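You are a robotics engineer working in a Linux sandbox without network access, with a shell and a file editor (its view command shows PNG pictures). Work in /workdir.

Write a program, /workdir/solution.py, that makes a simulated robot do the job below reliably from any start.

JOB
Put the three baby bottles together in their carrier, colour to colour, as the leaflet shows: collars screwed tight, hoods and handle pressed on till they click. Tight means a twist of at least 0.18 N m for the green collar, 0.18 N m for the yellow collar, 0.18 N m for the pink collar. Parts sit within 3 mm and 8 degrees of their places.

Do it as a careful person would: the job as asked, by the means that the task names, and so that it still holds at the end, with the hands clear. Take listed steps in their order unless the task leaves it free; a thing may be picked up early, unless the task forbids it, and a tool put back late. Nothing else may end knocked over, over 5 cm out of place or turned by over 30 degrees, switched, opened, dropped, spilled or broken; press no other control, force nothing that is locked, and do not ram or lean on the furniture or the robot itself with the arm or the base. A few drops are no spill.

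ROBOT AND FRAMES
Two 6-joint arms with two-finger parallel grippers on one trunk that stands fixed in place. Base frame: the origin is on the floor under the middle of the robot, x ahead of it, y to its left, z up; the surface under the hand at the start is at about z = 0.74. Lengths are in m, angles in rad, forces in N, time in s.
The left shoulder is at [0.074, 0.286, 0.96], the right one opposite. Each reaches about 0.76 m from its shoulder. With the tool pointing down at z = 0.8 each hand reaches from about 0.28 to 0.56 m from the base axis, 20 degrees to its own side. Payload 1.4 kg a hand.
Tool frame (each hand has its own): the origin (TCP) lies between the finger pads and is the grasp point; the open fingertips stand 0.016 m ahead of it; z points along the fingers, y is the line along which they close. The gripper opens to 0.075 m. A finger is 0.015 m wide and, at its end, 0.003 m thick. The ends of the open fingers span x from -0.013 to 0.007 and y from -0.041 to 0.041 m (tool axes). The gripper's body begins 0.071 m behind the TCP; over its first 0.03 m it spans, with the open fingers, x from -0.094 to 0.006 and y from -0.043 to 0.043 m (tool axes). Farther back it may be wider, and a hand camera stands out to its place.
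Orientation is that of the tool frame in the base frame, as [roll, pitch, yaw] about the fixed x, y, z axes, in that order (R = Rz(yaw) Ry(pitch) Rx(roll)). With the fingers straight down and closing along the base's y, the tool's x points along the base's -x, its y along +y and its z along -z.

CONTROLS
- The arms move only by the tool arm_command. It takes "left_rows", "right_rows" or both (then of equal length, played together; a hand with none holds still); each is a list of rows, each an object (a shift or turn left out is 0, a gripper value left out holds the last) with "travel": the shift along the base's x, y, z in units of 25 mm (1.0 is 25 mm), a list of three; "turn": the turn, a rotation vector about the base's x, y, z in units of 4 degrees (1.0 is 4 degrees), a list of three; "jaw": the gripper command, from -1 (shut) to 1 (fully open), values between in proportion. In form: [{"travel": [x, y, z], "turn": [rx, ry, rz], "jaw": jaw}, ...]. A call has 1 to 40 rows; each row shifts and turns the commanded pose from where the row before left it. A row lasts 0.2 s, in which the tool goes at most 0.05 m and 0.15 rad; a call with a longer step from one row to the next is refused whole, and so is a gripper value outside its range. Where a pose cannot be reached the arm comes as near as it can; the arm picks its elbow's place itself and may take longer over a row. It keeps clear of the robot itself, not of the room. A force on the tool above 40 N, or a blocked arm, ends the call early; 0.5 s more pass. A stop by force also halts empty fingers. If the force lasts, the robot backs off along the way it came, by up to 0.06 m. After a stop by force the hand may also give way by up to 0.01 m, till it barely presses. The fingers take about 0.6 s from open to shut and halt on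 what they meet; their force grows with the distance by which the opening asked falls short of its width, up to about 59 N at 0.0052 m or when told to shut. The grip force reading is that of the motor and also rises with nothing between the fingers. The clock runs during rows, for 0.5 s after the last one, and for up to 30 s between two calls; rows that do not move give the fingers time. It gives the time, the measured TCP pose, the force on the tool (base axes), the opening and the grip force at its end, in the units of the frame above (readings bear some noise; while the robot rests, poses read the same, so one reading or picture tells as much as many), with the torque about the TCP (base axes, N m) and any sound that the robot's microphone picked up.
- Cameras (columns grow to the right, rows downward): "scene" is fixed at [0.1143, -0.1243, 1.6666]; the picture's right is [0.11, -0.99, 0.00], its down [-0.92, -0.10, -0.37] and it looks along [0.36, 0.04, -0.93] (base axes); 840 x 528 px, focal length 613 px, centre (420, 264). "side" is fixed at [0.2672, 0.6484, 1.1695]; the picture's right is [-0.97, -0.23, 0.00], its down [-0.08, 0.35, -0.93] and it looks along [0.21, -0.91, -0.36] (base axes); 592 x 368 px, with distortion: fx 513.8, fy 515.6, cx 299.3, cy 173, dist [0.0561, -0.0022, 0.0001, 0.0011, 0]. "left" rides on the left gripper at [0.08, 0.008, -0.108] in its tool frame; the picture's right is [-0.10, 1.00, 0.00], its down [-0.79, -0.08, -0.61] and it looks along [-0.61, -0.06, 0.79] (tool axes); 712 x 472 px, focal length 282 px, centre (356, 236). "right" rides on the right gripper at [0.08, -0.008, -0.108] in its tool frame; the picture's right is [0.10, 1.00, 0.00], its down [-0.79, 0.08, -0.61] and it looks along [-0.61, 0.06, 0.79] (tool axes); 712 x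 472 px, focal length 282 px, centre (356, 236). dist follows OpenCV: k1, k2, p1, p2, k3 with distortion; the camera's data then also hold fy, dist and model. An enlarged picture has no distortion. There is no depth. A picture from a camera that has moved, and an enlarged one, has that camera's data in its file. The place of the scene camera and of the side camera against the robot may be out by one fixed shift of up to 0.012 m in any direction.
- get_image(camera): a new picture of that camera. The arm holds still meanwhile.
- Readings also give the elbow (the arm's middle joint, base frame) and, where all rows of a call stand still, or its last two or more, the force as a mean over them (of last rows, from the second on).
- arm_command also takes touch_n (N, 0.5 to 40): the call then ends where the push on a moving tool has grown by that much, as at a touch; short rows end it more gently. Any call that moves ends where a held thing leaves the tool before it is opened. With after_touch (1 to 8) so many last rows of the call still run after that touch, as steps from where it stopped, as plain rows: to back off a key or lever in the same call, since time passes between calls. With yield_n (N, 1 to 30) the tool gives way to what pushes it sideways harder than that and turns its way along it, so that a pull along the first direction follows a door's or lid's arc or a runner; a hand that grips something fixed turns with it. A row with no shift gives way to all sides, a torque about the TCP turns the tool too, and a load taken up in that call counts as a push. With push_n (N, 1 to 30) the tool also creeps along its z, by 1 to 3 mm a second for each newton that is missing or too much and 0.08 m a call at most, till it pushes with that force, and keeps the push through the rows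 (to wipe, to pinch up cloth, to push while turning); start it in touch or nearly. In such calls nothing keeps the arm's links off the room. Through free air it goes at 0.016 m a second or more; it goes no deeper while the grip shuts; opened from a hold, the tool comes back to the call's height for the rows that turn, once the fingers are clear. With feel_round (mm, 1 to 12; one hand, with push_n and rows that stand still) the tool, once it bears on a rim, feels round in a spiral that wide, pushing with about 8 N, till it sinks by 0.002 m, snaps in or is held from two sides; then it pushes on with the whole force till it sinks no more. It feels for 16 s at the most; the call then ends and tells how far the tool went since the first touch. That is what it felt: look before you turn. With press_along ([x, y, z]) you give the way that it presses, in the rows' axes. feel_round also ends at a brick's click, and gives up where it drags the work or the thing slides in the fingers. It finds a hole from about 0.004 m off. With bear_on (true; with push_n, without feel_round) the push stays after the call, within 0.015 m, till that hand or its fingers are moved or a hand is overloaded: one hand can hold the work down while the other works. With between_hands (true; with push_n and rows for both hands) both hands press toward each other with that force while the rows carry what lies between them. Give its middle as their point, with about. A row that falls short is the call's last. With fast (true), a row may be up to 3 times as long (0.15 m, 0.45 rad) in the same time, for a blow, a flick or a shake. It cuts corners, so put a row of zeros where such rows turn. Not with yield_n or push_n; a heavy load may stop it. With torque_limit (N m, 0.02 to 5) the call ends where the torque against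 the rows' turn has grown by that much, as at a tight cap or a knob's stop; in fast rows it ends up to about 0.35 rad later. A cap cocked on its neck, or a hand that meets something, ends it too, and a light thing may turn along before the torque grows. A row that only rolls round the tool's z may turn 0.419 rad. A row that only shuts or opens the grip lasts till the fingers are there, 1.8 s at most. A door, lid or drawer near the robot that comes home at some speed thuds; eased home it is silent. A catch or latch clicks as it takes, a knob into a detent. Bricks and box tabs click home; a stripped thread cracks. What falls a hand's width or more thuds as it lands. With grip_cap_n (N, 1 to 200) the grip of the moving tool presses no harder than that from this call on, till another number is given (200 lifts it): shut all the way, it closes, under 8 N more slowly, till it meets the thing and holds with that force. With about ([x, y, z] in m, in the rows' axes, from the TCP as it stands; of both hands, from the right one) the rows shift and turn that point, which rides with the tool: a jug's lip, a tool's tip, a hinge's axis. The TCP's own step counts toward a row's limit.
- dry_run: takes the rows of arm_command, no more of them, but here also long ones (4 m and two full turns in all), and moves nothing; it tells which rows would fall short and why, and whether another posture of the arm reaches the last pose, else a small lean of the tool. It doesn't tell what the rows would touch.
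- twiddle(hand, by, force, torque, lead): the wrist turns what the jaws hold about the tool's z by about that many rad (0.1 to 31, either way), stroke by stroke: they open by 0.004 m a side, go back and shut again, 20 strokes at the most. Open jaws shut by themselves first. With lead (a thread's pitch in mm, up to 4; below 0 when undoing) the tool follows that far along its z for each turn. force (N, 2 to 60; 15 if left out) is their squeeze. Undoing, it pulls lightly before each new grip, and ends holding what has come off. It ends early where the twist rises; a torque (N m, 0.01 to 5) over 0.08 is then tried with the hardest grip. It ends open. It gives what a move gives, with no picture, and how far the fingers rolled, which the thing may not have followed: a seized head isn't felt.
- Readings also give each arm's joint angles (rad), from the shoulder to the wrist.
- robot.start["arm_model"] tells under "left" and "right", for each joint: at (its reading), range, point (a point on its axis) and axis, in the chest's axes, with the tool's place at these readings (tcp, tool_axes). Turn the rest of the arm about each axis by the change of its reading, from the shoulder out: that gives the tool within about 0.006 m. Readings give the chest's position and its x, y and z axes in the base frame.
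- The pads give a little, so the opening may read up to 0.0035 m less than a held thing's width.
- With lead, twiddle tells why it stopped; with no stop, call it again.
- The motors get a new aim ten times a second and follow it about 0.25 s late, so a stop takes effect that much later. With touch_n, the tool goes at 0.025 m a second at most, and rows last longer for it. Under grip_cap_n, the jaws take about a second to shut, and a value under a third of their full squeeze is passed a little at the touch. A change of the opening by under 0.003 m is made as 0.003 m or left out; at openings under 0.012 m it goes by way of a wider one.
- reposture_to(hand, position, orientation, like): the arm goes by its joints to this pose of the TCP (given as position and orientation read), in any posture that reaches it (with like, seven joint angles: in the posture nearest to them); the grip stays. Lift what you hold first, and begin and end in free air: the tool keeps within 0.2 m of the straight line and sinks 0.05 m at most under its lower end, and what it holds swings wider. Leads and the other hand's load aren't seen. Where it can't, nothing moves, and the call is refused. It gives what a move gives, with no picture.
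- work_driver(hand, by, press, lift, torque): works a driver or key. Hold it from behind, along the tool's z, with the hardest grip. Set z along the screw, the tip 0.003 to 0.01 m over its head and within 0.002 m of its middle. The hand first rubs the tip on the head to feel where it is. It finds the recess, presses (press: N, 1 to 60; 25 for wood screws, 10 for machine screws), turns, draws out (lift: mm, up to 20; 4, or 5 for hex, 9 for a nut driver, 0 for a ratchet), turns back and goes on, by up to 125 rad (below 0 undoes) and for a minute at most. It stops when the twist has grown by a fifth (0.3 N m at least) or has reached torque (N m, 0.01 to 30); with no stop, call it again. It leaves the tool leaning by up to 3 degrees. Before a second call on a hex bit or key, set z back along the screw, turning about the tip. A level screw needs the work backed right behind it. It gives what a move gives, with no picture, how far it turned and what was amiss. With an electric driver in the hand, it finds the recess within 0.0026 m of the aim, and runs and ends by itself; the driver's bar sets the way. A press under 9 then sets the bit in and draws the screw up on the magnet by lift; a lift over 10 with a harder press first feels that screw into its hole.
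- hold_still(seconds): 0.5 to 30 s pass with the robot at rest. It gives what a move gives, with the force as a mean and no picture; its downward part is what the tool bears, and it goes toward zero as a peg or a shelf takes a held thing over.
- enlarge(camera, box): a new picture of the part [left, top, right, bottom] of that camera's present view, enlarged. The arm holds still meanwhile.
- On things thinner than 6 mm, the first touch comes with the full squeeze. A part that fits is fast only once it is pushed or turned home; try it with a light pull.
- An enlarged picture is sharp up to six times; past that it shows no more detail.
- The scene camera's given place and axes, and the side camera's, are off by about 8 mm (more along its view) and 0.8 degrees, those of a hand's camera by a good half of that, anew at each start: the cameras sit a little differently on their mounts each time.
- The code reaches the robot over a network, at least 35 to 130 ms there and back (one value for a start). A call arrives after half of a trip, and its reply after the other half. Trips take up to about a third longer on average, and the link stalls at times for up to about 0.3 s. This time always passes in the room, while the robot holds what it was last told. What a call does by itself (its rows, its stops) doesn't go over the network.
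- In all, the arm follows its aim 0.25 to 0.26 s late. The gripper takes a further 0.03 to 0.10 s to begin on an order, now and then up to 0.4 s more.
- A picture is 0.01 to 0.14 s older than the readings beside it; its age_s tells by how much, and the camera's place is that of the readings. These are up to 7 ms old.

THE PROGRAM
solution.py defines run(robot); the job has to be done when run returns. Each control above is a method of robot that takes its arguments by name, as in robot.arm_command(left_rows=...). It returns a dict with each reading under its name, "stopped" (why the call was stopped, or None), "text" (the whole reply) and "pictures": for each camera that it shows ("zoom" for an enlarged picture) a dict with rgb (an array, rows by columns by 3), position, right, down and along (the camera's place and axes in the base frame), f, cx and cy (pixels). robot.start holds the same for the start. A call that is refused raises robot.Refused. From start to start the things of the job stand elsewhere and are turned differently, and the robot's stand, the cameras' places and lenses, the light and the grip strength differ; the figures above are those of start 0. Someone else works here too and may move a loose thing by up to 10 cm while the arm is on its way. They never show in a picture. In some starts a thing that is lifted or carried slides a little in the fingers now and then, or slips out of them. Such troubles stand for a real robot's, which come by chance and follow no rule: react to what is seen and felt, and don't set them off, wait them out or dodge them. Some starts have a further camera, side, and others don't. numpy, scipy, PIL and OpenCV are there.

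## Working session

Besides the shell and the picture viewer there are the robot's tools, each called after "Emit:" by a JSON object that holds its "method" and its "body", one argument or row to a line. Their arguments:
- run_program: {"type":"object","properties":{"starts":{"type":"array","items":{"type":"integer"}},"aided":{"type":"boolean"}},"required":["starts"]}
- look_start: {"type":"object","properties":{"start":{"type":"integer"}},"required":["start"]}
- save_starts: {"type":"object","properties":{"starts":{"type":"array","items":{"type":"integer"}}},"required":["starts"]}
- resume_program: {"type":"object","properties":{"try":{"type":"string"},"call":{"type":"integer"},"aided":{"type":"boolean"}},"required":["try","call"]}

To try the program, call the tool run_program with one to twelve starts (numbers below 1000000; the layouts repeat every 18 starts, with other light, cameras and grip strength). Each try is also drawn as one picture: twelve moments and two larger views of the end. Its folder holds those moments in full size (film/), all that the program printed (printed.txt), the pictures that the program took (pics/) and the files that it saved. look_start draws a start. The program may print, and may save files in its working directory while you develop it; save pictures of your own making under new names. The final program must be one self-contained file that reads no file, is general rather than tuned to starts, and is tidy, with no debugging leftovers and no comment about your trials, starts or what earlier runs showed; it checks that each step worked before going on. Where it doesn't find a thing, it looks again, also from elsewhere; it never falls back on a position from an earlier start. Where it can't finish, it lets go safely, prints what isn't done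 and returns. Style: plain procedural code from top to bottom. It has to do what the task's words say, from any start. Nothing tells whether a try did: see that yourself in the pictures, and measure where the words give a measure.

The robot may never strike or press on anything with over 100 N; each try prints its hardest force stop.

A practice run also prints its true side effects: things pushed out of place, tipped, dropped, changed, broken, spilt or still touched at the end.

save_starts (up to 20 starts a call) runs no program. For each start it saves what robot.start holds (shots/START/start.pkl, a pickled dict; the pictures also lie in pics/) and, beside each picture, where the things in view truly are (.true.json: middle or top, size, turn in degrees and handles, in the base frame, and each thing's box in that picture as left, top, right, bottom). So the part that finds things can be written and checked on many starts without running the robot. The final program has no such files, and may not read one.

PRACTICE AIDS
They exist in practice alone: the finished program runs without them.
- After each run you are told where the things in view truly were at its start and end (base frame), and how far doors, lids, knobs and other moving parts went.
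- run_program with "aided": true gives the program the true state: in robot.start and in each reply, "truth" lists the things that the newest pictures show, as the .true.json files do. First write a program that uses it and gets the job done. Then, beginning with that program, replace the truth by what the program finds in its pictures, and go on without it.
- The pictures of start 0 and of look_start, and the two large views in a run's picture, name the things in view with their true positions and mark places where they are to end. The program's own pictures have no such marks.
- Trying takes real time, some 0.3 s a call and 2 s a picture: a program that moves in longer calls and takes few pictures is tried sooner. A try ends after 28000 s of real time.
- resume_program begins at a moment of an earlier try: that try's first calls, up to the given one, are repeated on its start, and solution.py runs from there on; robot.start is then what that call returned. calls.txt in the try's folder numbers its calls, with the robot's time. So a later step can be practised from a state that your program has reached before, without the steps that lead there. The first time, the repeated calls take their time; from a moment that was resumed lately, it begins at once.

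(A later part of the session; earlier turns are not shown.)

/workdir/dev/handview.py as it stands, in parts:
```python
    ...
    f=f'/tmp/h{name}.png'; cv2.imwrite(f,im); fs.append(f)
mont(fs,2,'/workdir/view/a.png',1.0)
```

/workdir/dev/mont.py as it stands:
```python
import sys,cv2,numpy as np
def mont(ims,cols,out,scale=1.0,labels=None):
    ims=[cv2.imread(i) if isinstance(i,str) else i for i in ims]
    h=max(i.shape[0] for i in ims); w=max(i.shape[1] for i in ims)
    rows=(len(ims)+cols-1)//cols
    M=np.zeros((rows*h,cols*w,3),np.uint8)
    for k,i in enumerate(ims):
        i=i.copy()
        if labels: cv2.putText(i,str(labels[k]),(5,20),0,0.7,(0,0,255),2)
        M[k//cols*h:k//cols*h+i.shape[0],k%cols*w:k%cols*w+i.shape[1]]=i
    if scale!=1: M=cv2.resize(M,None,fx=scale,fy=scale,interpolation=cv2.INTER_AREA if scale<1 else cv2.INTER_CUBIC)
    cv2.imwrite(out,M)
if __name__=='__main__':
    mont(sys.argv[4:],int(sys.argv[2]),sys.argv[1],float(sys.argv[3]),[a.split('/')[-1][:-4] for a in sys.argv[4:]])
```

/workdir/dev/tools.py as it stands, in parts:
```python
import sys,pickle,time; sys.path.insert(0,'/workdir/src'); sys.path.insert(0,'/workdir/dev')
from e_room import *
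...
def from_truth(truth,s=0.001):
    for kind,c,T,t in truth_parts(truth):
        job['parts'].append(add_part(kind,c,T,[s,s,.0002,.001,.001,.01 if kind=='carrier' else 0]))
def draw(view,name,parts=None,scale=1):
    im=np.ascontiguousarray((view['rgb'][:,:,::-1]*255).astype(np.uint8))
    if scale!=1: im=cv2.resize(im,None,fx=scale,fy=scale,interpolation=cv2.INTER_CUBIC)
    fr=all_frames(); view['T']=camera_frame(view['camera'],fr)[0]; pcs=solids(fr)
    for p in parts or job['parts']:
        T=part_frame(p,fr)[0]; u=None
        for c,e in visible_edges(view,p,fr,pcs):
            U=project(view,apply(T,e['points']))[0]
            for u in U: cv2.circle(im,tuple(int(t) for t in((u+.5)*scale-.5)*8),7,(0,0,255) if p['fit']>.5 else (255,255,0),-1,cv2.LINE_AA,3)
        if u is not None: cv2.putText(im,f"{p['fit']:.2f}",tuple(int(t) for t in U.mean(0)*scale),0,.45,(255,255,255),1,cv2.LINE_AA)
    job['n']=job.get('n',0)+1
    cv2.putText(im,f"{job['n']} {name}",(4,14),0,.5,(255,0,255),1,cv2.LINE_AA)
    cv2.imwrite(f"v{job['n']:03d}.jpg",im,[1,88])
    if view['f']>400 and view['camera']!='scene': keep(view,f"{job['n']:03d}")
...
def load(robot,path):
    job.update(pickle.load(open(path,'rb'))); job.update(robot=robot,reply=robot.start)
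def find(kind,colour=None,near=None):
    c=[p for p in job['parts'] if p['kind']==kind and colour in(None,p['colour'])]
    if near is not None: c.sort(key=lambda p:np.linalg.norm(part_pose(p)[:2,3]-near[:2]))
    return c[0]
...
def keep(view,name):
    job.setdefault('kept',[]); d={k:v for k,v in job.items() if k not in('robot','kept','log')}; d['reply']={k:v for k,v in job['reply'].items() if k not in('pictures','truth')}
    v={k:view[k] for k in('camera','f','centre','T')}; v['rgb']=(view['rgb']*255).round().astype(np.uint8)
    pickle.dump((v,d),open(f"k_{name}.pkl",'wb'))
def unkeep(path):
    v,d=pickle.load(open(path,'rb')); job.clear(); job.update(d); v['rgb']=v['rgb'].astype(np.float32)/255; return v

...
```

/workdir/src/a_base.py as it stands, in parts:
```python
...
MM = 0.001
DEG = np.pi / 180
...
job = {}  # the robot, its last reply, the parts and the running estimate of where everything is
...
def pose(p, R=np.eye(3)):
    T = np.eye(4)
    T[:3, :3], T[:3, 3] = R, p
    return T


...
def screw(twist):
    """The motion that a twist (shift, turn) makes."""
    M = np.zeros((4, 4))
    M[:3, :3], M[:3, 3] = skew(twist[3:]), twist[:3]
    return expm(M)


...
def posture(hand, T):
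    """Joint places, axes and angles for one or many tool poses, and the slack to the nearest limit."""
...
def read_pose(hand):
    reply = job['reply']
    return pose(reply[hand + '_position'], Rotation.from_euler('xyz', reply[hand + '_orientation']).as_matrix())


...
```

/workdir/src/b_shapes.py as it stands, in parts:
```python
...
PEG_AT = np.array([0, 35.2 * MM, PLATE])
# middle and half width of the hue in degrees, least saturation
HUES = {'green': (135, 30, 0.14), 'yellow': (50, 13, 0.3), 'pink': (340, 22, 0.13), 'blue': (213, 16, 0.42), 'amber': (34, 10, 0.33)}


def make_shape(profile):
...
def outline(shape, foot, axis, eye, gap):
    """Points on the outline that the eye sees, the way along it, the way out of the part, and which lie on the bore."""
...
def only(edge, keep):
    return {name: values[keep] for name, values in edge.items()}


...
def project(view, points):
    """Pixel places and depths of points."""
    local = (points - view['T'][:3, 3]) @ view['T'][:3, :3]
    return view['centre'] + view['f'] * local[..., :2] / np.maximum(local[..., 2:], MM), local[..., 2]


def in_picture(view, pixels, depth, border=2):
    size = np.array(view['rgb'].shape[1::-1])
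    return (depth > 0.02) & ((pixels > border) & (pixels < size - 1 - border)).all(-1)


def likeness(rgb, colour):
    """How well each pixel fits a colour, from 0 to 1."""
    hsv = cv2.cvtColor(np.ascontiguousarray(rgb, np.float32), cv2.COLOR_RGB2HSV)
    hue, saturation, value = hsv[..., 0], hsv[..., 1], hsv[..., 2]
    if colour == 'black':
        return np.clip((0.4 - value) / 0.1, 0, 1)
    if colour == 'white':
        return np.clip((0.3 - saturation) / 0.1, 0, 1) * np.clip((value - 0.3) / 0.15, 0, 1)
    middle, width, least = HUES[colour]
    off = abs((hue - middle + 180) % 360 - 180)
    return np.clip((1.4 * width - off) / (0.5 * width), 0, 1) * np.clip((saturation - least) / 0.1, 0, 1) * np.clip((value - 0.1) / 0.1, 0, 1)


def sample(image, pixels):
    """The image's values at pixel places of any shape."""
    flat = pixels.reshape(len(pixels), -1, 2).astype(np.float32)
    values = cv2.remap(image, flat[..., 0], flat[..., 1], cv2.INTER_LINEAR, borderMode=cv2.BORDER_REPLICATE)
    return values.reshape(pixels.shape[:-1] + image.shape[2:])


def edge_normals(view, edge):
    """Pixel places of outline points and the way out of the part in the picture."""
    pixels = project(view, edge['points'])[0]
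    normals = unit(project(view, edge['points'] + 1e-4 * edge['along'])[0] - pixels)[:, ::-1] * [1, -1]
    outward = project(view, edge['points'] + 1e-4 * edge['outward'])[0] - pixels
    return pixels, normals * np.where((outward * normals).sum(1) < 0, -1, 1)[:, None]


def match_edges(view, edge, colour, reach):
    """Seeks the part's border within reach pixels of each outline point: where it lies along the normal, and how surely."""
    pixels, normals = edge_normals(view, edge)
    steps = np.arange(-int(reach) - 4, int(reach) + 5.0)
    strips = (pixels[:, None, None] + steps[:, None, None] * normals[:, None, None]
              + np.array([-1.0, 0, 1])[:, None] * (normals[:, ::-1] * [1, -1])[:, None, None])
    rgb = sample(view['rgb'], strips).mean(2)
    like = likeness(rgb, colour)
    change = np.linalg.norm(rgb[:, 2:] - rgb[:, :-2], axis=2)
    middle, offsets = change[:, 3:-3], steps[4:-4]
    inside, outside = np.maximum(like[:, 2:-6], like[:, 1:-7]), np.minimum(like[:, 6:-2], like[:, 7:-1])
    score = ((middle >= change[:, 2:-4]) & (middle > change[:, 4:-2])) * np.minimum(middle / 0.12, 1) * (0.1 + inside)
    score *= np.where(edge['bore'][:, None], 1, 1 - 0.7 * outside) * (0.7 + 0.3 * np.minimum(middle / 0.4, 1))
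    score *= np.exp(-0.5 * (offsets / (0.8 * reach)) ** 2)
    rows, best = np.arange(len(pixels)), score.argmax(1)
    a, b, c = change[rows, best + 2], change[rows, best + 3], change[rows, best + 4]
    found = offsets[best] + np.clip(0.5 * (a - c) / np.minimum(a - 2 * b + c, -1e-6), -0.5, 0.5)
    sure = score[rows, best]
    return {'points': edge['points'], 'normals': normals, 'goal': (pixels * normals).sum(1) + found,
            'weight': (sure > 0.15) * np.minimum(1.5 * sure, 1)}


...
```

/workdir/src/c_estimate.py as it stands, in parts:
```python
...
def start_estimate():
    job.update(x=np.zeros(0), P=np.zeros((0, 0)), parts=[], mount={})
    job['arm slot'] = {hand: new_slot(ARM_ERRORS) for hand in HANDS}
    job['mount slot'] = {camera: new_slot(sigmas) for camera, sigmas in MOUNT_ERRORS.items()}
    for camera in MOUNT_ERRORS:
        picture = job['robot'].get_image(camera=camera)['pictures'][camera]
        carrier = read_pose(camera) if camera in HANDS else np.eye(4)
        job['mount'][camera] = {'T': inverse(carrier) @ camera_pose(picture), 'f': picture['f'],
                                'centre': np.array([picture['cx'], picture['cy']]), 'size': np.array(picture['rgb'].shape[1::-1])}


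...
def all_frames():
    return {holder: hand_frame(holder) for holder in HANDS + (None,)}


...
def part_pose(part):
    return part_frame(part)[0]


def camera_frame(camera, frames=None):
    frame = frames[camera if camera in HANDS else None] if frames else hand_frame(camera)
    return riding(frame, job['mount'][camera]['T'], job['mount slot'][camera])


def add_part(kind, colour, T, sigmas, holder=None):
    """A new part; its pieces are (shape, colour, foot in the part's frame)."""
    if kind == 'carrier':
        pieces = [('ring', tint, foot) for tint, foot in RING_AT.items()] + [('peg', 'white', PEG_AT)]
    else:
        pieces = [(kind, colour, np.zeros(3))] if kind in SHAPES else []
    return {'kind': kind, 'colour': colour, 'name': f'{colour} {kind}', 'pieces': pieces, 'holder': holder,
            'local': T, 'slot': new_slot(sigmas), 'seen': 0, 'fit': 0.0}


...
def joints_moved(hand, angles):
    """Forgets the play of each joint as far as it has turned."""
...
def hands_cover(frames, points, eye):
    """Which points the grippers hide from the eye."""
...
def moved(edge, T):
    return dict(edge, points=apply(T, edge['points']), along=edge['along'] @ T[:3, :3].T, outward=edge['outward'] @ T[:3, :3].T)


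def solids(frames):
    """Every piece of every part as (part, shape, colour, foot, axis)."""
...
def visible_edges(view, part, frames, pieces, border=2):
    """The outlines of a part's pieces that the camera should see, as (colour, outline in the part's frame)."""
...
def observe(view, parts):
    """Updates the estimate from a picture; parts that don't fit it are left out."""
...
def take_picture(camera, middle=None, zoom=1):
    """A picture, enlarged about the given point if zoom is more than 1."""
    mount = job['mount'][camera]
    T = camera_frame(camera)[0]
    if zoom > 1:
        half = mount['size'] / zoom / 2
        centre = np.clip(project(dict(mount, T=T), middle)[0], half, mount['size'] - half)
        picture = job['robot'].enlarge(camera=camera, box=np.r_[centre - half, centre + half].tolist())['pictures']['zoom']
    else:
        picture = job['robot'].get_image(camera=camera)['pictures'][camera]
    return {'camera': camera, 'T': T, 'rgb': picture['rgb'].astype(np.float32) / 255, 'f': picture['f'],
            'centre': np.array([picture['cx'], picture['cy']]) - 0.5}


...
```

```bash
cd /workdir; cat > dev/sv.py <<'E'
from tools import *
import glob
FILES=sorted(glob.glob('/workdir/runs/03[34]_start*/survey.pkl'))
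def get(path):
    D,truth,J=pickle.load(open(path,'rb')); job.clear(); job.update(J); V={}
    for name,(cam,box,p,reply) in D.items():
        V[name]={'camera':cam,'rgb':cv2.imdecode(p['rgb'],1).astype(np.float32)/255,'f':p['f'],'centre':np.array([p['cx'],p['cy']])-.5,'reply':reply}
    V['mosaic']=dict(V['tile00'],rgb=np.concatenate([np.concatenate([V[f'tile{i}{j}']['rgb'] for j in range(2)],1) for i in range(2)]))
    seen={}
    for t in truth: seen[(t['name'],round(t['centre'][0],2),round(t['centre'][1],2))]=t
    return V,list(seen.values())
def use(v):
    if 'reply' in job:
        for h in HANDS:
            a=posture(h,read_pose(h))['angles']; r=job['reply']; job['reply']=v['reply']; joints_moved(h,posture(h,read_pose(h))['angles']-a); job['reply']=r
    job['reply']=v['reply']; v['T']=camera_frame(v['camera'])[0]; return v
E
cat > /tmp/col.py <<'E'
import sys; sys.path.insert(0,'/workdir/dev')
from sv import *
S={}
for f in FILES:
    V,truth=get(f); job['reply']=V['scene']['reply']; from_truth(truth); line_=f.split('/')[-2][4:]+' %d %s'%(len(job['parts']),V['mosaic']['rgb'].shape)
    for name in('mosaic','left0','right0'):
        v=use(V[name]); observe(v,job['parts']); rgb=v['rgb']
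        hsv=cv2.cvtColor(rgb,cv2.COLOR_RGB2HSV); m=(hsv[...,1]<.3)&(hsv[...,2]>np.percentile(hsv[...,2],65))&(hsv[...,2]<.98); w=np.median(rgb[m]/rgb[m].mean(1,keepdims=True),0)
        line_+=f" | {name} wb {w} V{np.median(hsv[...,2][m]):.2f} fit {np.mean([p['fit'] for p in job['parts'] if p['seen']]):.2f}"
        fr=all_frames(); pcs=solids(fr)
        for p in job['parts']:
            if p['fit']<.6: continue
            T=part_pose(p)
            for (c,e),pc in zip(visible_edges(v,p,fr,pcs),p['pieces']):
                px,n=edge_normals(v,moved(e,T)); col=sample(rgb,(px-(3 if name=='mosaic' else 2)*n)[:,None])[:,0]
                for tag,cc in(('raw',col),('wb',col/w)):
                    S.setdefault((p['kind'],c,tag),[]).append(cv2.cvtColor(cc[None].astype(np.float32),cv2.COLOR_RGB2HSV)[0])
    print(line_)
for k in sorted(S):
    a=np.concatenate(S[k]); mid={'green':135,'yellow':50,'pink':340,'blue':213,'amber':34,'white':30}[k[1]]; h=(a[:,0]-mid+180)%360-180+mid
    print(k,len(S[k]),'H',np.percentile(h,[3,15,50,85,97]).round(),'S',np.percentile(a[:,1],[3,15,50,85,97]),'V',np.percentile(a[:,2],[3,50,97]))
E
python3 /tmp/col.py
```

```text
start18 16 (1056, 1680, 3) | mosaic wb [1.02 1.03 0.95] V0.83 fit 0.93 | left0 wb [1.06 1.03 0.91] V0.96 fit 0.78 | right0 wb [1.05 1.03 0.93] V0.87 fit 0.86
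start19 16 (1056, 1680, 3) | mosaic wb [1.08 1.02 0.9 ] V0.76 fit 0.95 | left0 wb [1.08 1.02 0.91] V0.87 fit 0.95 | right0 wb [1.08 1.02 0.91] V0.87 fit 0.94
start20 16 (1056, 1680, 3) | mosaic wb [1.05 1.02 0.93] V0.62 fit 0.95 | left0 wb [1.06 1.02 0.91] V0.67 fit 0.93 | right0 wb [1.04 1.02 0.94] V0.83 fit 0.91
start21 16 (1056, 1680, 3) | mosaic wb [1.04 1.01 0.94] V0.78 fit 0.96 | left0 wb [1.02 1.02 0.96] V0.80 fit 0.92 | right0 wb [1.07 1.01 0.92] V0.85 fit 0.94
start22 16 (1056, 1680, 3) | mosaic wb [1.03 1.02 0.95] V0.68 fit 0.96 | left0 wb [1.04 1.02 0.94] V0.85 fit 0.91 | right0 wb [1.01 1.01 0.98] V0.83 fit 0.88
start23 16 (1056, 1680, 3) | mosaic wb [1.08 1.01 0.91] V0.86 fit 0.96 | left0 wb [1.1 1.  0.9] V0.89 fit 0.87 | right0 wb [1.13 1.   0.87] V0.91 fit 0.73
start24 16 (1056, 1680, 3) | mosaic wb [1.03 1.02 0.95] V0.79 fit 0.96 | left0 wb [1.1 1.  0.9] V0.92 fit 0.94 | right0 wb [1.07 1.   0.93] V0.85 fit 0.85
start25 16 (1056, 1680, 3) | mosaic wb [1.05 1.01 0.94] V0.69 fit 0.96 | left0 wb [1.04 1.01 0.96] V0.79 fit 0.87 | right0 wb [1.   1.03 0.98] V0.76 fit 0.89
start27 16 (1056, 1680, 3) | mosaic wb [1.06 1.01 0.92] V0.69 fit 0.95 | left0 wb [1.06 1.01 0.93] V0.81 fit 0.92 | right0 wb [1.04 1.01 0.95] V0.70 fit 0.89
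start28 16 (1056, 1680, 3) | mosaic wb [1.05 1.02 0.93] V0.74 fit 0.95 | left0 wb [1.06 1.03 0.92] V0.81 fit 0.94 | right0 wb [1.05 1.02 0.93] V0.79 fit 0.91
start30 16 (1056, 1680, 3) | mosaic wb [1.08 1.   0.92] V0.78 fit 0.94 | left0 wb [1.05 1.01 0.94] V0.83 fit 0.91 | right0 wb [1.02 1.01 0.97] V0.74 fit 0.85
start31 16 (1056, 1680, 3) | mosaic wb [1.11 1.01 0.89] V0.72 fit 0.87 | left0 wb [1.18 0.99 0.84] V0.81 fit 0.81 | right0 wb [1.09 1.02 0.9 ] V0.64 fit 0.92
start33 16 (1056, 1680, 3) | mosaic wb [1.06 1.01 0.93] V0.77 fit 0.94 | left0 wb [1.07 1.   0.92] V0.80 fit 0.93 | right0 wb [1.06 1.   0.94] V0.78 fit 0.93
start34 16 (1056, 1680, 3) | mosaic wb [1.07 1.01 0.92] V0.77 fit 0.28 | left0 wb [1.05 1.01 0.94] V0.71 fit 0.92 | right0 wb [1.07 1.01 0.92] V0.78 fit 0.88
('bottle', 'green', 'raw') 39 H [ 87. 104. 118. 128. 137.] S [0.18 0.24 0.27 0.3  0.33] V [0.24 0.59 0.93]
('bottle', 'green', 'wb') 39 H [118. 130. 139. 145. 152.] S [0.17 0.23 0.28 0.3  0.33] V [0.24 0.58 0.92]
('bottle', 'pink', 'raw') 36 H [340. 346. 353. 362. 381.] S [0.14 0.23 0.28 0.32 0.38] V [0.28 0.71 0.98]
('bottle', 'pink', 'wb') 36 H [296. 327. 333. 343. 350.] S [0.07 0.21 0.25 0.28 0.31] V [0.27 0.67 0.92]
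('bottle', 'yellow', 'raw') 41 H [40. 45. 49. 54. 60.] S [0.37 0.45 0.52 0.58 0.63] V [0.29 0.75 1.  ]
('bottle', 'yellow', 'wb') 41 H [47. 49. 52. 56. 67.] S [0.3  0.39 0.46 0.51 0.55] V [0.27 0.71 0.97]
('carrier', 'green', 'raw') 37 H [ 48.  82. 118. 128. 134.] S [0.07 0.13 0.37 0.47 0.53] V [0.25 0.43 0.85]
('carrier', 'green', 'wb') 37 H [114. 128. 134. 148. 197.] S [0.03 0.08 0.37 0.48 0.54] V [0.25 0.42 0.84]
('carrier', 'pink', 'raw') 37 H [340. 343. 348. 366. 385.] S [0.11 0.19 0.48 0.55 0.6 ] V [0.34 0.6  0.89]
('carrier', 'pink', 'wb') 37 H [286. 333. 337. 341. 347.] S [0.05 0.13 0.46 0.53 0.57] V [0.33 0.57 0.86]
('carrier', 'white', 'raw') 32 H [28. 32. 40. 54. 91.] S [0.02 0.06 0.1  0.18 0.22] V [0.38 0.71 1.  ]
('carrier', 'white', 'wb') 32 H [-148. -143.  -36.  184.  208.] S [0.01 0.01 0.03 0.05 0.09] V [0.36 0.69 1.03]
('carrier', 'yellow', 'raw') 38 H [32. 38. 43. 46. 49.] S [0.15 0.28 0.66 0.77 0.84] V [0.37 0.61 0.9 ]
('carrier', 'yellow', 'wb') 38 H [34. 41. 45. 47. 49.] S [0.05 0.17 0.62 0.73 0.81] V [0.35 0.57 0.85]
('collar', 'green', 'raw') 39 H [117. 125. 129. 132. 136.] S [0.43 0.47 0.51 0.56 0.63] V [0.18 0.51 0.75]
('collar', 'green', 'wb') 39 H [132. 135. 137. 139. 141.] S [0.45 0.49 0.53 0.57 0.64] V [0.18 0.5  0.74]
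('collar', 'pink', 'raw') 40 H [337. 340. 342. 345. 350.] S [0.45 0.51 0.55 0.6  0.66] V [0.27 0.74 0.97]
('collar', 'pink', 'wb') 40 H [331. 333. 335. 337. 340.] S [0.42 0.5  0.54 0.58 0.64] V [0.25 0.7  0.91]
('collar', 'yellow', 'raw') 41 H [39. 43. 45. 48. 55.] S [0.62 0.72 0.79 0.86 0.93] V [0.29 0.8  1.  ]
('collar', 'yellow', 'wb') 41 H [43. 46. 47. 49. 56.] S [0.58 0.68 0.77 0.84 0.91] V [0.27 0.76 0.95]
('hood', 'green', 'raw') 33 H [ 98. 107. 118. 127. 134.] S [0.22 0.25 0.28 0.3  0.33] V [0.3  0.57 0.86]
('hood', 'green', 'wb') 33 H [129. 134. 139. 143. 146.] S [0.21 0.25 0.29 0.32 0.34] V [0.29 0.56 0.85]
('hood', 'pink', 'raw') 38 H [339. 344. 350. 357. 364.] S [0.18 0.26 0.3  0.33 0.37] V [0.36 0.66 0.99]
('hood', 'pink', 'wb') 38 H [315. 327. 332. 337. 343.] S [0.16 0.24 0.26 0.29 0.31] V [0.33 0.62 0.93]
('hood', 'yellow', 'raw') 38 H [41. 45. 49. 52. 55.] S [0.46 0.51 0.56 0.59 0.63] V [0.39 0.68 1.  ]
('hood', 'yellow', 'wb') 38 H [47. 50. 52. 53. 59.] S [0.39 0.45 0.5  0.53 0.55] V [0.36 0.64 0.94]
('teat', 'amber', 'raw') 109 H [31. 33. 36. 38. 41.] S [0.44 0.49 0.54 0.58 0.63] V [0.45 0.69 0.97]
('teat', 'amber', 'wb') 109 H [34. 35. 37. 38. 40.] S [0.38 0.43 0.48 0.51 0.55] V [0.43 0.65 0.9 ]
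('vent', 'blue', 'raw') 104 H [212. 213. 214. 215. 216.] S [0.45 0.54 0.58 0.63 0.7 ] V [0.28 0.67 0.88]
('vent', 'blue', 'wb') 104 H [215. 216. 217. 218. 218.] S [0.54 0.6  0.64 0.66 0.74] V [0.3  0.72 0.94]
```

```bash
cd /workdir; python3 - <<'E'
import re
s=open('src/b_shapes.py').read()
s=s.replace("""# middle and half width of the hue in degrees, least saturation
HUES = {'green': (135, 30, 0.14), 'yellow': (50, 13, 0.3), 'pink': (340, 22, 0.13), 'blue': (213, 16, 0.42), 'amber': (34, 10, 0.33)}
""","""# hue in degrees and saturation, under white light
TINTS = {'green': (137, 0.52), 'yellow': (46.5, 0.75), 'pink': (335, 0.54), 'blue': (217, 0.63), 'amber': (37, 0.48),
         'pale green': (139, 0.28), 'pale yellow': (52, 0.48), 'pale pink': (333, 0.26)}
""")
a=s.index("def likeness"); b=s.index("def sample")
s=s[:a]+'''def ramp(values, low, high):
    return np.clip((values - low) / (high - low), 0, 1)


def likeness(rgb, tint):
    """How well each pixel fits a tint, from 0 to 1."""
    hsv = cv2.cvtColor(np.ascontiguousarray(rgb, np.float32), cv2.COLOR_RGB2HSV)
    hue, saturation, value = hsv[..., 0], hsv[..., 1], hsv[..., 2]
    if tint == 'black':
        return ramp(value, 0.4, 0.3)
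    if tint == 'white':
        return ramp(saturation, 0.2, 0.1) * ramp(value, 0.25, 0.4)
    middle, usual = TINTS[tint]
    off = (hue - middle) * np.float32(DEG)
    along, across = saturation * np.cos(off) / usual, saturation * abs(np.sin(off))
    return ramp(along, 0.5, 0.72) * ramp(along, 1.75, 1.4) * ramp(across, 0.11, 0.055) * ramp(value, 0.08, 0.16)


def white_of(rgb):
    """The colour that white things have in a picture of the table."""
    rgb = rgb[::4, ::4].astype(np.float32) / 255
    hsv = cv2.cvtColor(rgb, cv2.COLOR_RGB2HSV)
    usable = (hsv[..., 1] < 0.35) & (hsv[..., 2] < 0.98)
    bright = rgb[usable & (hsv[..., 2] >= np.percentile(hsv[..., 2][usable], 65))]
    return np.median(bright / bright.mean(1, keepdims=True), axis=0)


'''+s[b:]
s=s.replace("""    inside, outside = np.maximum(like[:, 2:-6], like[:, 1:-7]), np.minimum(like[:, 6:-2], like[:, 7:-1])
""","""    inside, outside = np.maximum(like[:, 2:-6], like[:, 1:-7]), np.minimum(like[:, 6:-2], like[:, 7:-1])
    inside = np.maximum(inside, 0.4 * ramp(rgb[:, 1:-7].max(2), 0.25, 0.15))   # in deep shade the tint can't be told
""")
open('src/b_shapes.py','w').write(s)
s=open('src/c_estimate.py').read()
s=s.replace("pieces = [(kind, colour, np.zeros(3))] if","pieces = [(kind, 'pale ' + colour if kind in ('bottle', 'hood') else colour, np.zeros(3))] if")
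s=s.replace("""'f': picture['f'],
                                'centre'""","""'f': picture['f'], 'white': white_of(picture['rgb']),
                                'centre'""")
s=s.replace("picture['rgb'].astype(np.float32) / 255, 'f'","picture['rgb'].astype(np.float32) / (255 * mount['white']), 'f'")
open('src/c_estimate.py','w').write(s)
s=open('dev/sv.py').read()
s=s.replace("    seen={}\n","""    for cam,name in(('scene','scene'),('left','left0'),('right','right0')): job['mount'][cam]['white']=white_of(V[name]['rgb']*255)
    for v in V.values(): v['rgb']=v['rgb']/job['mount'][v['camera']]['white']
    seen={}
""")
open('dev/sv.py','w').write(s)
s=open('dev/tools.py').read()
s=s.replace("(view['rgb'][:,:,::-1]*255).astype(np.uint8)","np.clip(view['rgb'][:,:,::-1]*255,0,255).astype(np.uint8)").replace("(view['rgb']*255).round().astype(np.uint8)","np.clip(view['rgb']*255,0,255).round().astype(np.uint8)")
open('dev/tools.py','w').write(s)
E
cat > /tmp/wb.py <<'E'
import sys; sys.path.insert(0,'/workdir/dev')
from sv import *
for f in FILES[::2]:
    D=pickle.load(open(f,'rb'))[0]; d=f[:-10]+'pics/'
    st=sorted(glob.glob(d+'*left.png'))[:1]
    print(f.split('/')[-2],*[white_of(cv2.imdecode(D[n][2]['rgb'],1)) for n in('left0','left1','leftz')],[white_of(cv2.imread(x)[:,:,::-1]) for x in st],'|',*[white_of(cv2.imdecode(D[n][2]['rgb'],1)) for n in('scene','tile00','tile11')])
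E
python3 /tmp/wb.py
cat > dev/fitprof.py <<'E'
from tools import *
from scipy.optimize import least_squares
from scipy.spatial import cKDTree
from mont import mont
import b_shapes
def prep(path,kind,colour,T=None):
    v=unkeep(path); v['rgb']=v['rgb']/white_of(v['rgb']*255); p=find(kind,colour)
    return v,p,dict(job)
def fit(items,kind,tint,make,x0,sig):
    x=np.array(x0,float); poses=[]
    for v,p,J,T in items:
        job.clear(); job.update(J); v['T']=camera_frame(v['camera'])[0]; poses.append(part_pose(p) if T is None else T)
    def edge(v,T,shape,gap): return outline(shape,T[:3,3],T[:3,2],v['T'][:3,3],gap)
    for reach in(9,6,4,3):
        shape=make_shape(make(x)); pts=[]
        for (v,p,J,_),T in zip(items,poses):
            job.clear(); job.update(J); fr=all_frames(); e=edge(v,T,shape,.0007); e=only(e,in_picture(v,*project(v,e['points']),8)); e=only(e,~hands_cover(fr,e['points'],v['T'][:3,3]))
            m=match_edges(v,e,tint,reach); px=project(v,e['points'])[0]; k=m['weight']>.5
            pts.append((px+m['normals']*(m['goal']-(px*m['normals']).sum(1))[:,None])[k])
        def Ts(z): return [T@screw(np.r_[z[len(x)+5*i:len(x)+5*i+3]*MM,z[len(x)+5*i+3:len(x)+5*i+5]*DEG,0]) for i,T in enumerate(poses)]
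        def res(z):
            shape=make_shape(make(z[:len(x)])); r=[(z[:len(x)]-x0)/sig,z[len(x):]/np.tile([1,1,1,1.5,1.5],len(poses))]
            for (v,*_),T,u in zip(items,Ts(z),pts):
                px,n=edge_normals(v,edge(v,T,shape,.0004)); i=cKDTree(px).query(u)[1]; r.append(((u-px[i])*n[i]).sum(1)*.7)
            return np.concatenate(r)
        s=least_squares(res,np.r_[x,np.zeros(5*len(poses))],loss='soft_l1',f_scale=.6,diff_step=None,x_scale=1,jac=lambda z:np.array([(res(z+d*.03)-res(z-d*.03))/.06 for d in np.eye(len(z))]).T,max_nfev=5)
        poses=Ts(s.x); x=s.x[:len(x)]; print(reach,x,'med',np.median(abs(s.fun))/.7)
    ims=[]
    for (v,*_),T in zip(items,poses):
        im=np.ascontiguousarray((np.clip(v['rgb'][:,:,::-1],0,1)**.7*255).astype(np.uint8))
        for u in project(v,edge(v,T,make_shape(make(x)),.001)['points'])[0]: cv2.circle(im,tuple(int(t) for t in u*8),5,(0,0,255),-1,cv2.LINE_AA,3)
        ims.append(im)
    mont(ims,3,'/workdir/view/a.png',.9)
if __name__=='__main__':
    items=[]
    for n in(702,703,706,707,708,711):
        v,p,J=prep(f'/workdir/runs/032_start14/k_{n}.pkl','hood','green'); items.append((v,p,J,pose([.458,.1228,.8602]) if n>707 else None))
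    make=lambda x:[(0,0),(x[0],0),(x[1],x[2]),(x[3],x[4]),(x[5],x[6]),(x[7],x[8]),(0,x[8])]
    fit(items,'hood','pale green',make,np.array([22.6,22.6,12.3,20.5,26,17.1,39.9,13.8,44.7]),np.array([1,1,3,2,3,2,3,2,.5]))
E
cd dev; time python3 fitprof.py; grep -A12 '"green hood"' ../shots/14/pics/000_scene.true.json | tr -d ' \n'
```

```text
033_start18 [1.07 1.03 0.91] [1.08 1.03 0.9 ] [1.05 1.03 0.9 ] [array([1.07, 1.03, 0.9 ], dtype=float32)] | [1.02 1.03 0.95] [1.02 1.03 0.95] [1.03 1.03 0.94]
033_start20 [1.07 1.03 0.91] [1.07 1.02 0.91] [1.07 1.02 0.9 ] [array([1.08, 1.03, 0.89], dtype=float32)] | [1.05 1.02 0.93] [1.05 1.02 0.93] [1.04 1.02 0.94]
033_start22 [1.04 1.02 0.94] [1.04 1.02 0.94] [1.05 1.02 0.93] [array([1.05, 1.02, 0.92], dtype=float32)] | [1.03 1.02 0.95] [1.03 1.02 0.95] [1.03 1.02 0.95]
034_start24 [1.12 1.   0.88] [1.11 1.   0.89] [1.11 1.   0.88] [array([1.14, 1.  , 0.87], dtype=float32)] | [1.03 1.02 0.95] [1.03 1.01 0.96] [1.06 1.02 0.93]
034_start27 [1.06 1.01 0.93] [1.06 1.   0.94] [1.06 1.01 0.93] [array([1.07, 1.01, 0.92], dtype=float32)] | [1.06 1.01 0.92] [1.08 1.02 0.91] [1.06 1.02 0.92]
034_start30 [1.05 1.01 0.94] [1.05 1.01 0.94] [1.06 1.01 0.93] [array([1.06, 1.01, 0.93], dtype=float32)] | [1.08 1.   0.92] [1.08 1.   0.93] [1.08 1.   0.92]
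034_start33 [1.08 1.   0.92] [1.07 1.   0.93] [1.08 1.   0.91] [array([1.09, 1.  , 0.91], dtype=float32)] | [1.06 1.01 0.93] [1.05 1.01 0.94] [1.06 1.01 0.93]
9 [21.88 22.59 12.28 19.96 25.88 16.91 39.87 13.5  43.62] med 1.4169821951253938
6 [22.38 22.44 12.19 19.72 25.83 16.83 39.74 14.07 43.11] med 0.81894483982936
4 [22.32 22.49 12.15 19.7  25.83 16.75 39.58 14.82 43.1 ] med 0.37922638703451633
3 [22.19 22.54 12.05 19.66 25.68 16.93 38.99 14.83 43.26] med 0.356788061469587
{"time_s":0.0,"things":[{"name":"bottlecarrier","centre":[0.482,0.045,0.753],"size":[0.23,0.105,0.027],"yaw":-90.0,"tilt":0,"foot_top_z":[0.74,0.767],"box":[348,170,480,228]},{"name":"greenbabybottle","centre":[0.507,0.219,0.796],"size":[0.048,0.048,0.112],"yaw":-77.0,"tilt":0,"foot_top_z":[0.74,0.852],"box":[291,152,329,198]},{"name":"ventinsert","centre":[0.314,0.021,0.749],"size":[0.034,0.033,0.017],"yaw":17.0,"tilt":0,"foot_top_z":[0.74,0.757],"box":[417,286,421,300]},{"name":"bottleteat","centre":[0.299,0.11,0.758],"size":[0.034,0.033,0.036],"yaw":38.0,"tilt":0,"foot_top_z":[0.74,0.776],"box":[365,292,385,312]},{"name":"yellowbabybottle","centre":[0.42,0.273,0.796],"size":[0.048,0.048,0.112],"yaw":-113.0,"tilt":0,"foot_top_z":[0.74,0.852],"box":[269,225,297,244]},{"name":"ventinsert","centre":[0.217,0.057,0.749],"size":[0.034,0.033,0.017],"yaw":160.0,"tilt":0,"foot_top_z":[0.74,0.757],"box":[395,340,416,362]},{"name":"bottleteat","centre":[0.285,0.287,0.758],"size":[0.034,0.033,0.036],"yaw":87.0,"tilt":0,"foot_top_z":[0.74,0.776],"box":[260,300,281,320]},{"name":"pinkbabybottle","centre":[0.295,0.196,0.796],"size":[0.048,0.048,0.112],"yaw":-144.0,"tilt":0,"foot_top_z":[0.74,0.852],"box":[299,283,338,319]},{"name":"ventinsert","centre":[0.414,-0.161,0.749],"size":[0.034,0.033,0.017],"yaw":-56.0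,"tilt":0,"foot_top_z":[0.74,0.757]},{"name":"bottleteat","centre":[0.38,0.104,0.758],"size":[0.034,0.033,0.036],"yaw":17.0,"tilt":0,"foot_top_z":[0.74,0.776],"box":[369,246,389,266]},{"name":"greencollar","centre":[0.366,-0.057,0.749],"size":[0.045,0.045,0.018],"yaw":76.0,"tilt":0,"foot_top_z":[0.74,0.758]},{"name":"greenhood","centre":[0.51,-0.124,0.763],"size":[0.045,0.045,0.045],"yaw":103.0,"tilt":0,"foot_top_z":[0.74,0.785],"box":[497,167,524,196]},{"name":"yellowcollar","centre":[0.376,0.173,0.749],"size":[0.045,0.045,0.018],"yaw":90.0,"tilt":0,"foot_top_z":[0.74,0.758],"box":[326,244,353,271]},{"name":"yellowhood","centre":[0.306,-0.174,0.763],"size":[0.045,0.045,0.045],"yaw":180.0,"tilt":0,"foot_top_z":[0.74,0.785]},{"name":"pinkcollar","centre":[0.584,0.127,0.749],"size":[0.045,0.045,0.018],"yaw":86.0,"tilt":0,"foot_top_z":[0.74,0.758],"box":[356,131,382,157]},{"name":"pinkhood","centre":[0.279,-0.042,0.763],"size":[0.045,0.045,0.045],"yaw":-74.0,"tilt":0,"foot_top_z":[0.74,0.785],"box":[451,302,479,328]}]}
real	0m11.662s
user	0m22.060s
sys	0m0.091s
```

View /workdir/view/a.png

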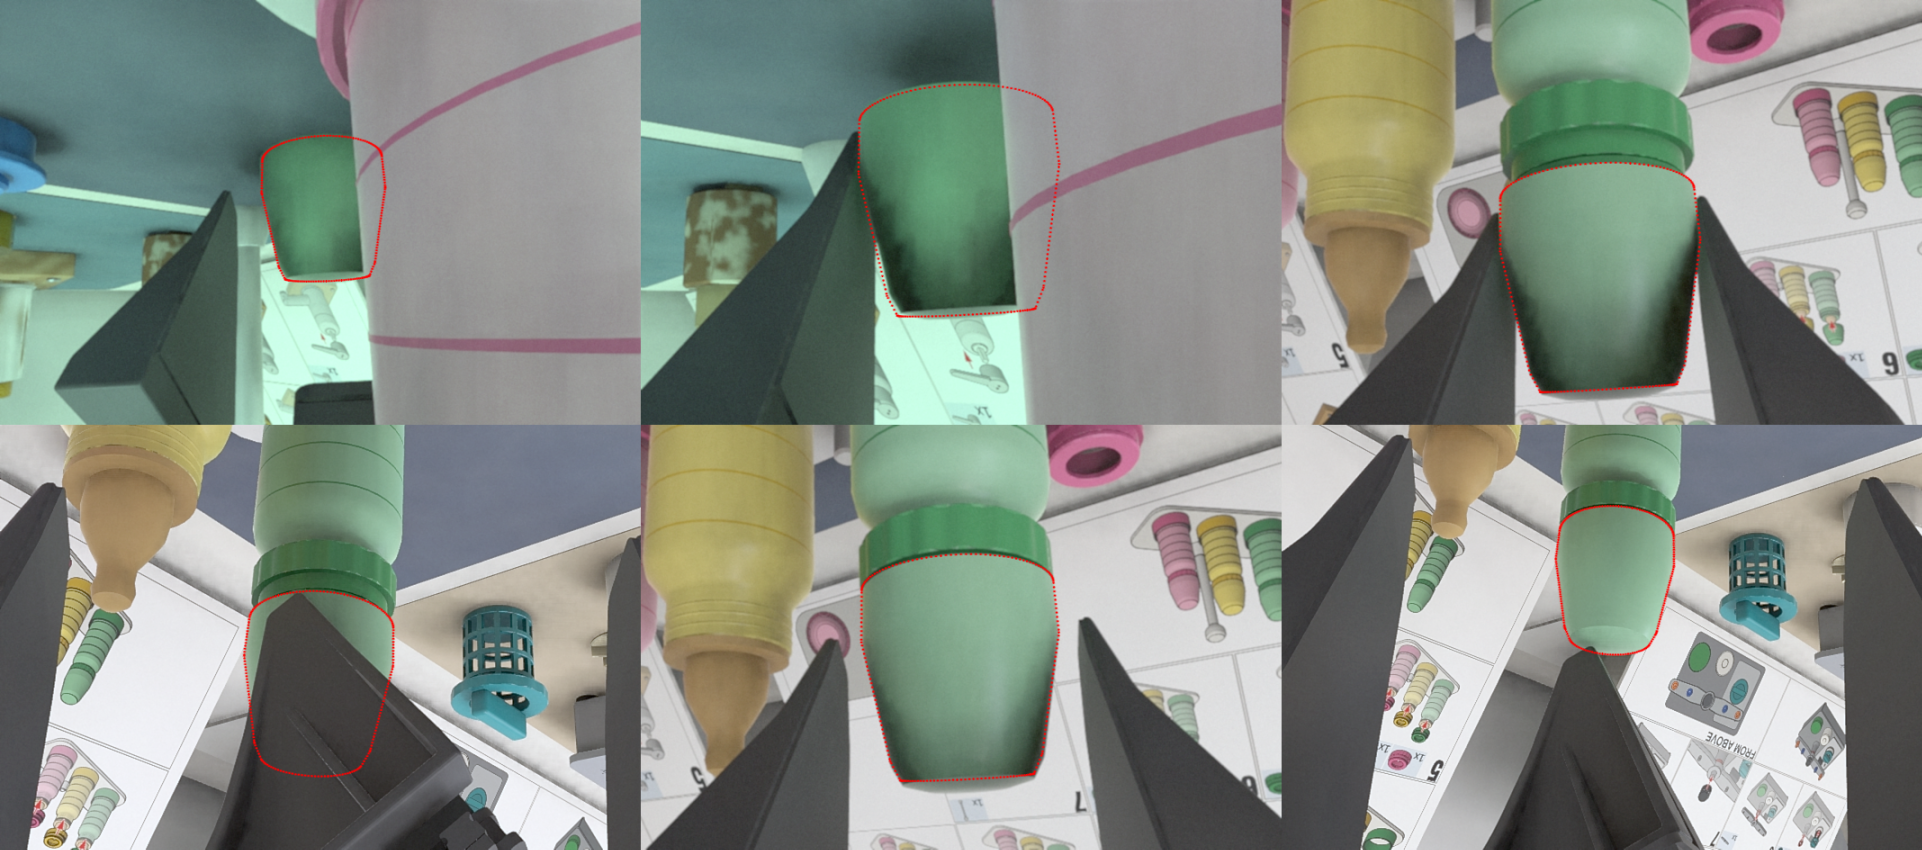

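```bash
cd /workdir/dev; cat > /tmp/f2.py <<'E'
import sys; sys.path.insert(0,'/workdir/dev')
from fitprof import *
items=[]
for n in(706,707,708,709,711):
    v,p,J=prep(f'/workdir/runs/032_start14/k_{n}.pkl','hood','green'); items.append((v,p,J,pose([.458,.1228,.8602]) if n>707 else None))
make=lambda x:[(0,0),(x[0],0),(x[1],x[2]),(x[3],x[4]),(x[5],x[6]),(0,45)]
fit(items,'hood','pale green',make,np.array([22.4,22.5,12,16.2,42.4,9,44.7]),np.array([.3,.3,3,2,3,2,.3]))
import shutil; shutil.copy('/workdir/view/a.png','/tmp/h.png')
from sv import *
ims=[]
for f in FILES[1::2]:
    V,truth=get(f); job['reply']=V['scene']['reply']; from_truth(truth); print(f.split('/')[-2],[t['centre'] for t in truth if 'handle' in t['name']],V['mosaic']['f'])
E
python3 /tmp/f2.py; cd ..; python3 -c "
import sys; sys.path.insert(0,'dev')
from mont import mont
import glob
f=sorted(glob.glob('runs/032_start14/pics/*'))
print([x.split('/')[-1] for x in f if x.endswith('png')][-8:])
mont(['/tmp/h.png'],1,'view/a.png',.8)
mont(['runs/032_start14/v714.jpg','runs/032_start14/v715.jpg','runs/032_start14/v717.jpg','runs/030_start14/v502.jpg'],2,'view/b.png',1.2)"
```

```text
9 [21.84 22.42 11.91 16.01 42.95  8.87 43.57] med 1.681817420995877
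6 [22.24 22.39 12.14 16.1  42.87  8.86 42.75] med 0.5329067663924666
4 [22.27 22.46 12.23 16.03 42.92  5.79 42.81] med 0.37044612246504144
3 [22.27 22.47 12.17 15.98 42.96  5.59 42.54] med 0.3287756632332922
033_start19 [] 1223.4
033_start21 [] 1298.5
033_start23 [] 1299.8
034_start25 [] 1087.8
034_start28 [] 1403.2
034_start31 [] 1076.0
034_start34 [] 1450.7
['696_right.png', '700_right.png', '704_zoom.png', '708_zoom.png', '713_right.png', '714_zoom.png', '715_left.png', '716_scene.png']
```

View /workdir/view/b.png

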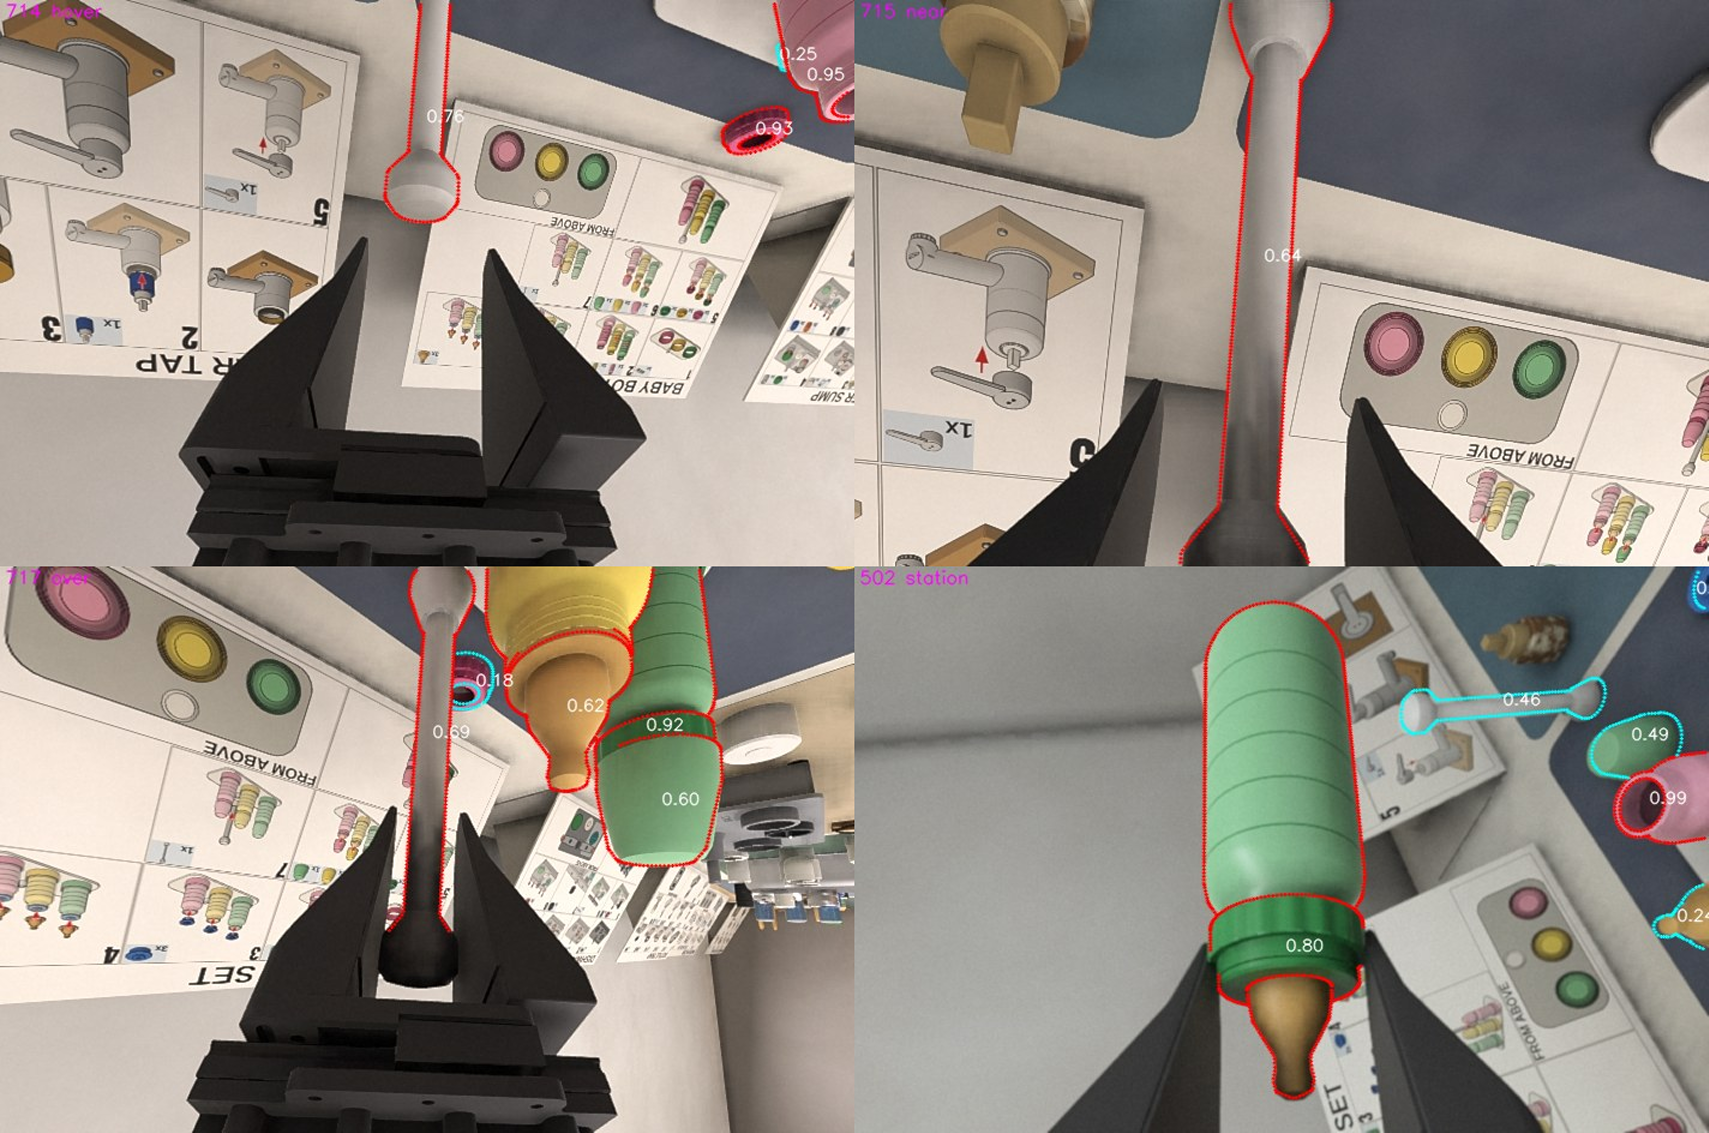

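```bash
cd /workdir; sed -i "s/'hood': \[.*/'hood': [(0, 0), (22.4, 0), (22.5, 12.2), (16, 43), (0, 43)],/" src/b_shapes.py; cat > /tmp/v.py <<'E'
import sys; sys.path.insert(0,'/workdir/dev')
from sv import *
from mont import mont
ims=[]
for n in(34,25,22):
    V,t=get([f for f in FILES if f'start{n}' in f][0])
    ims+=[np.clip(V[k]['rgb'][:,:,::-1]*255,0,255).astype(np.uint8) for k in('scene','left0','right1')]
mont(ims,3,'/workdir/view/a.png',.72)
E
python3 /tmp/v.py
```

```text
(no output)
```

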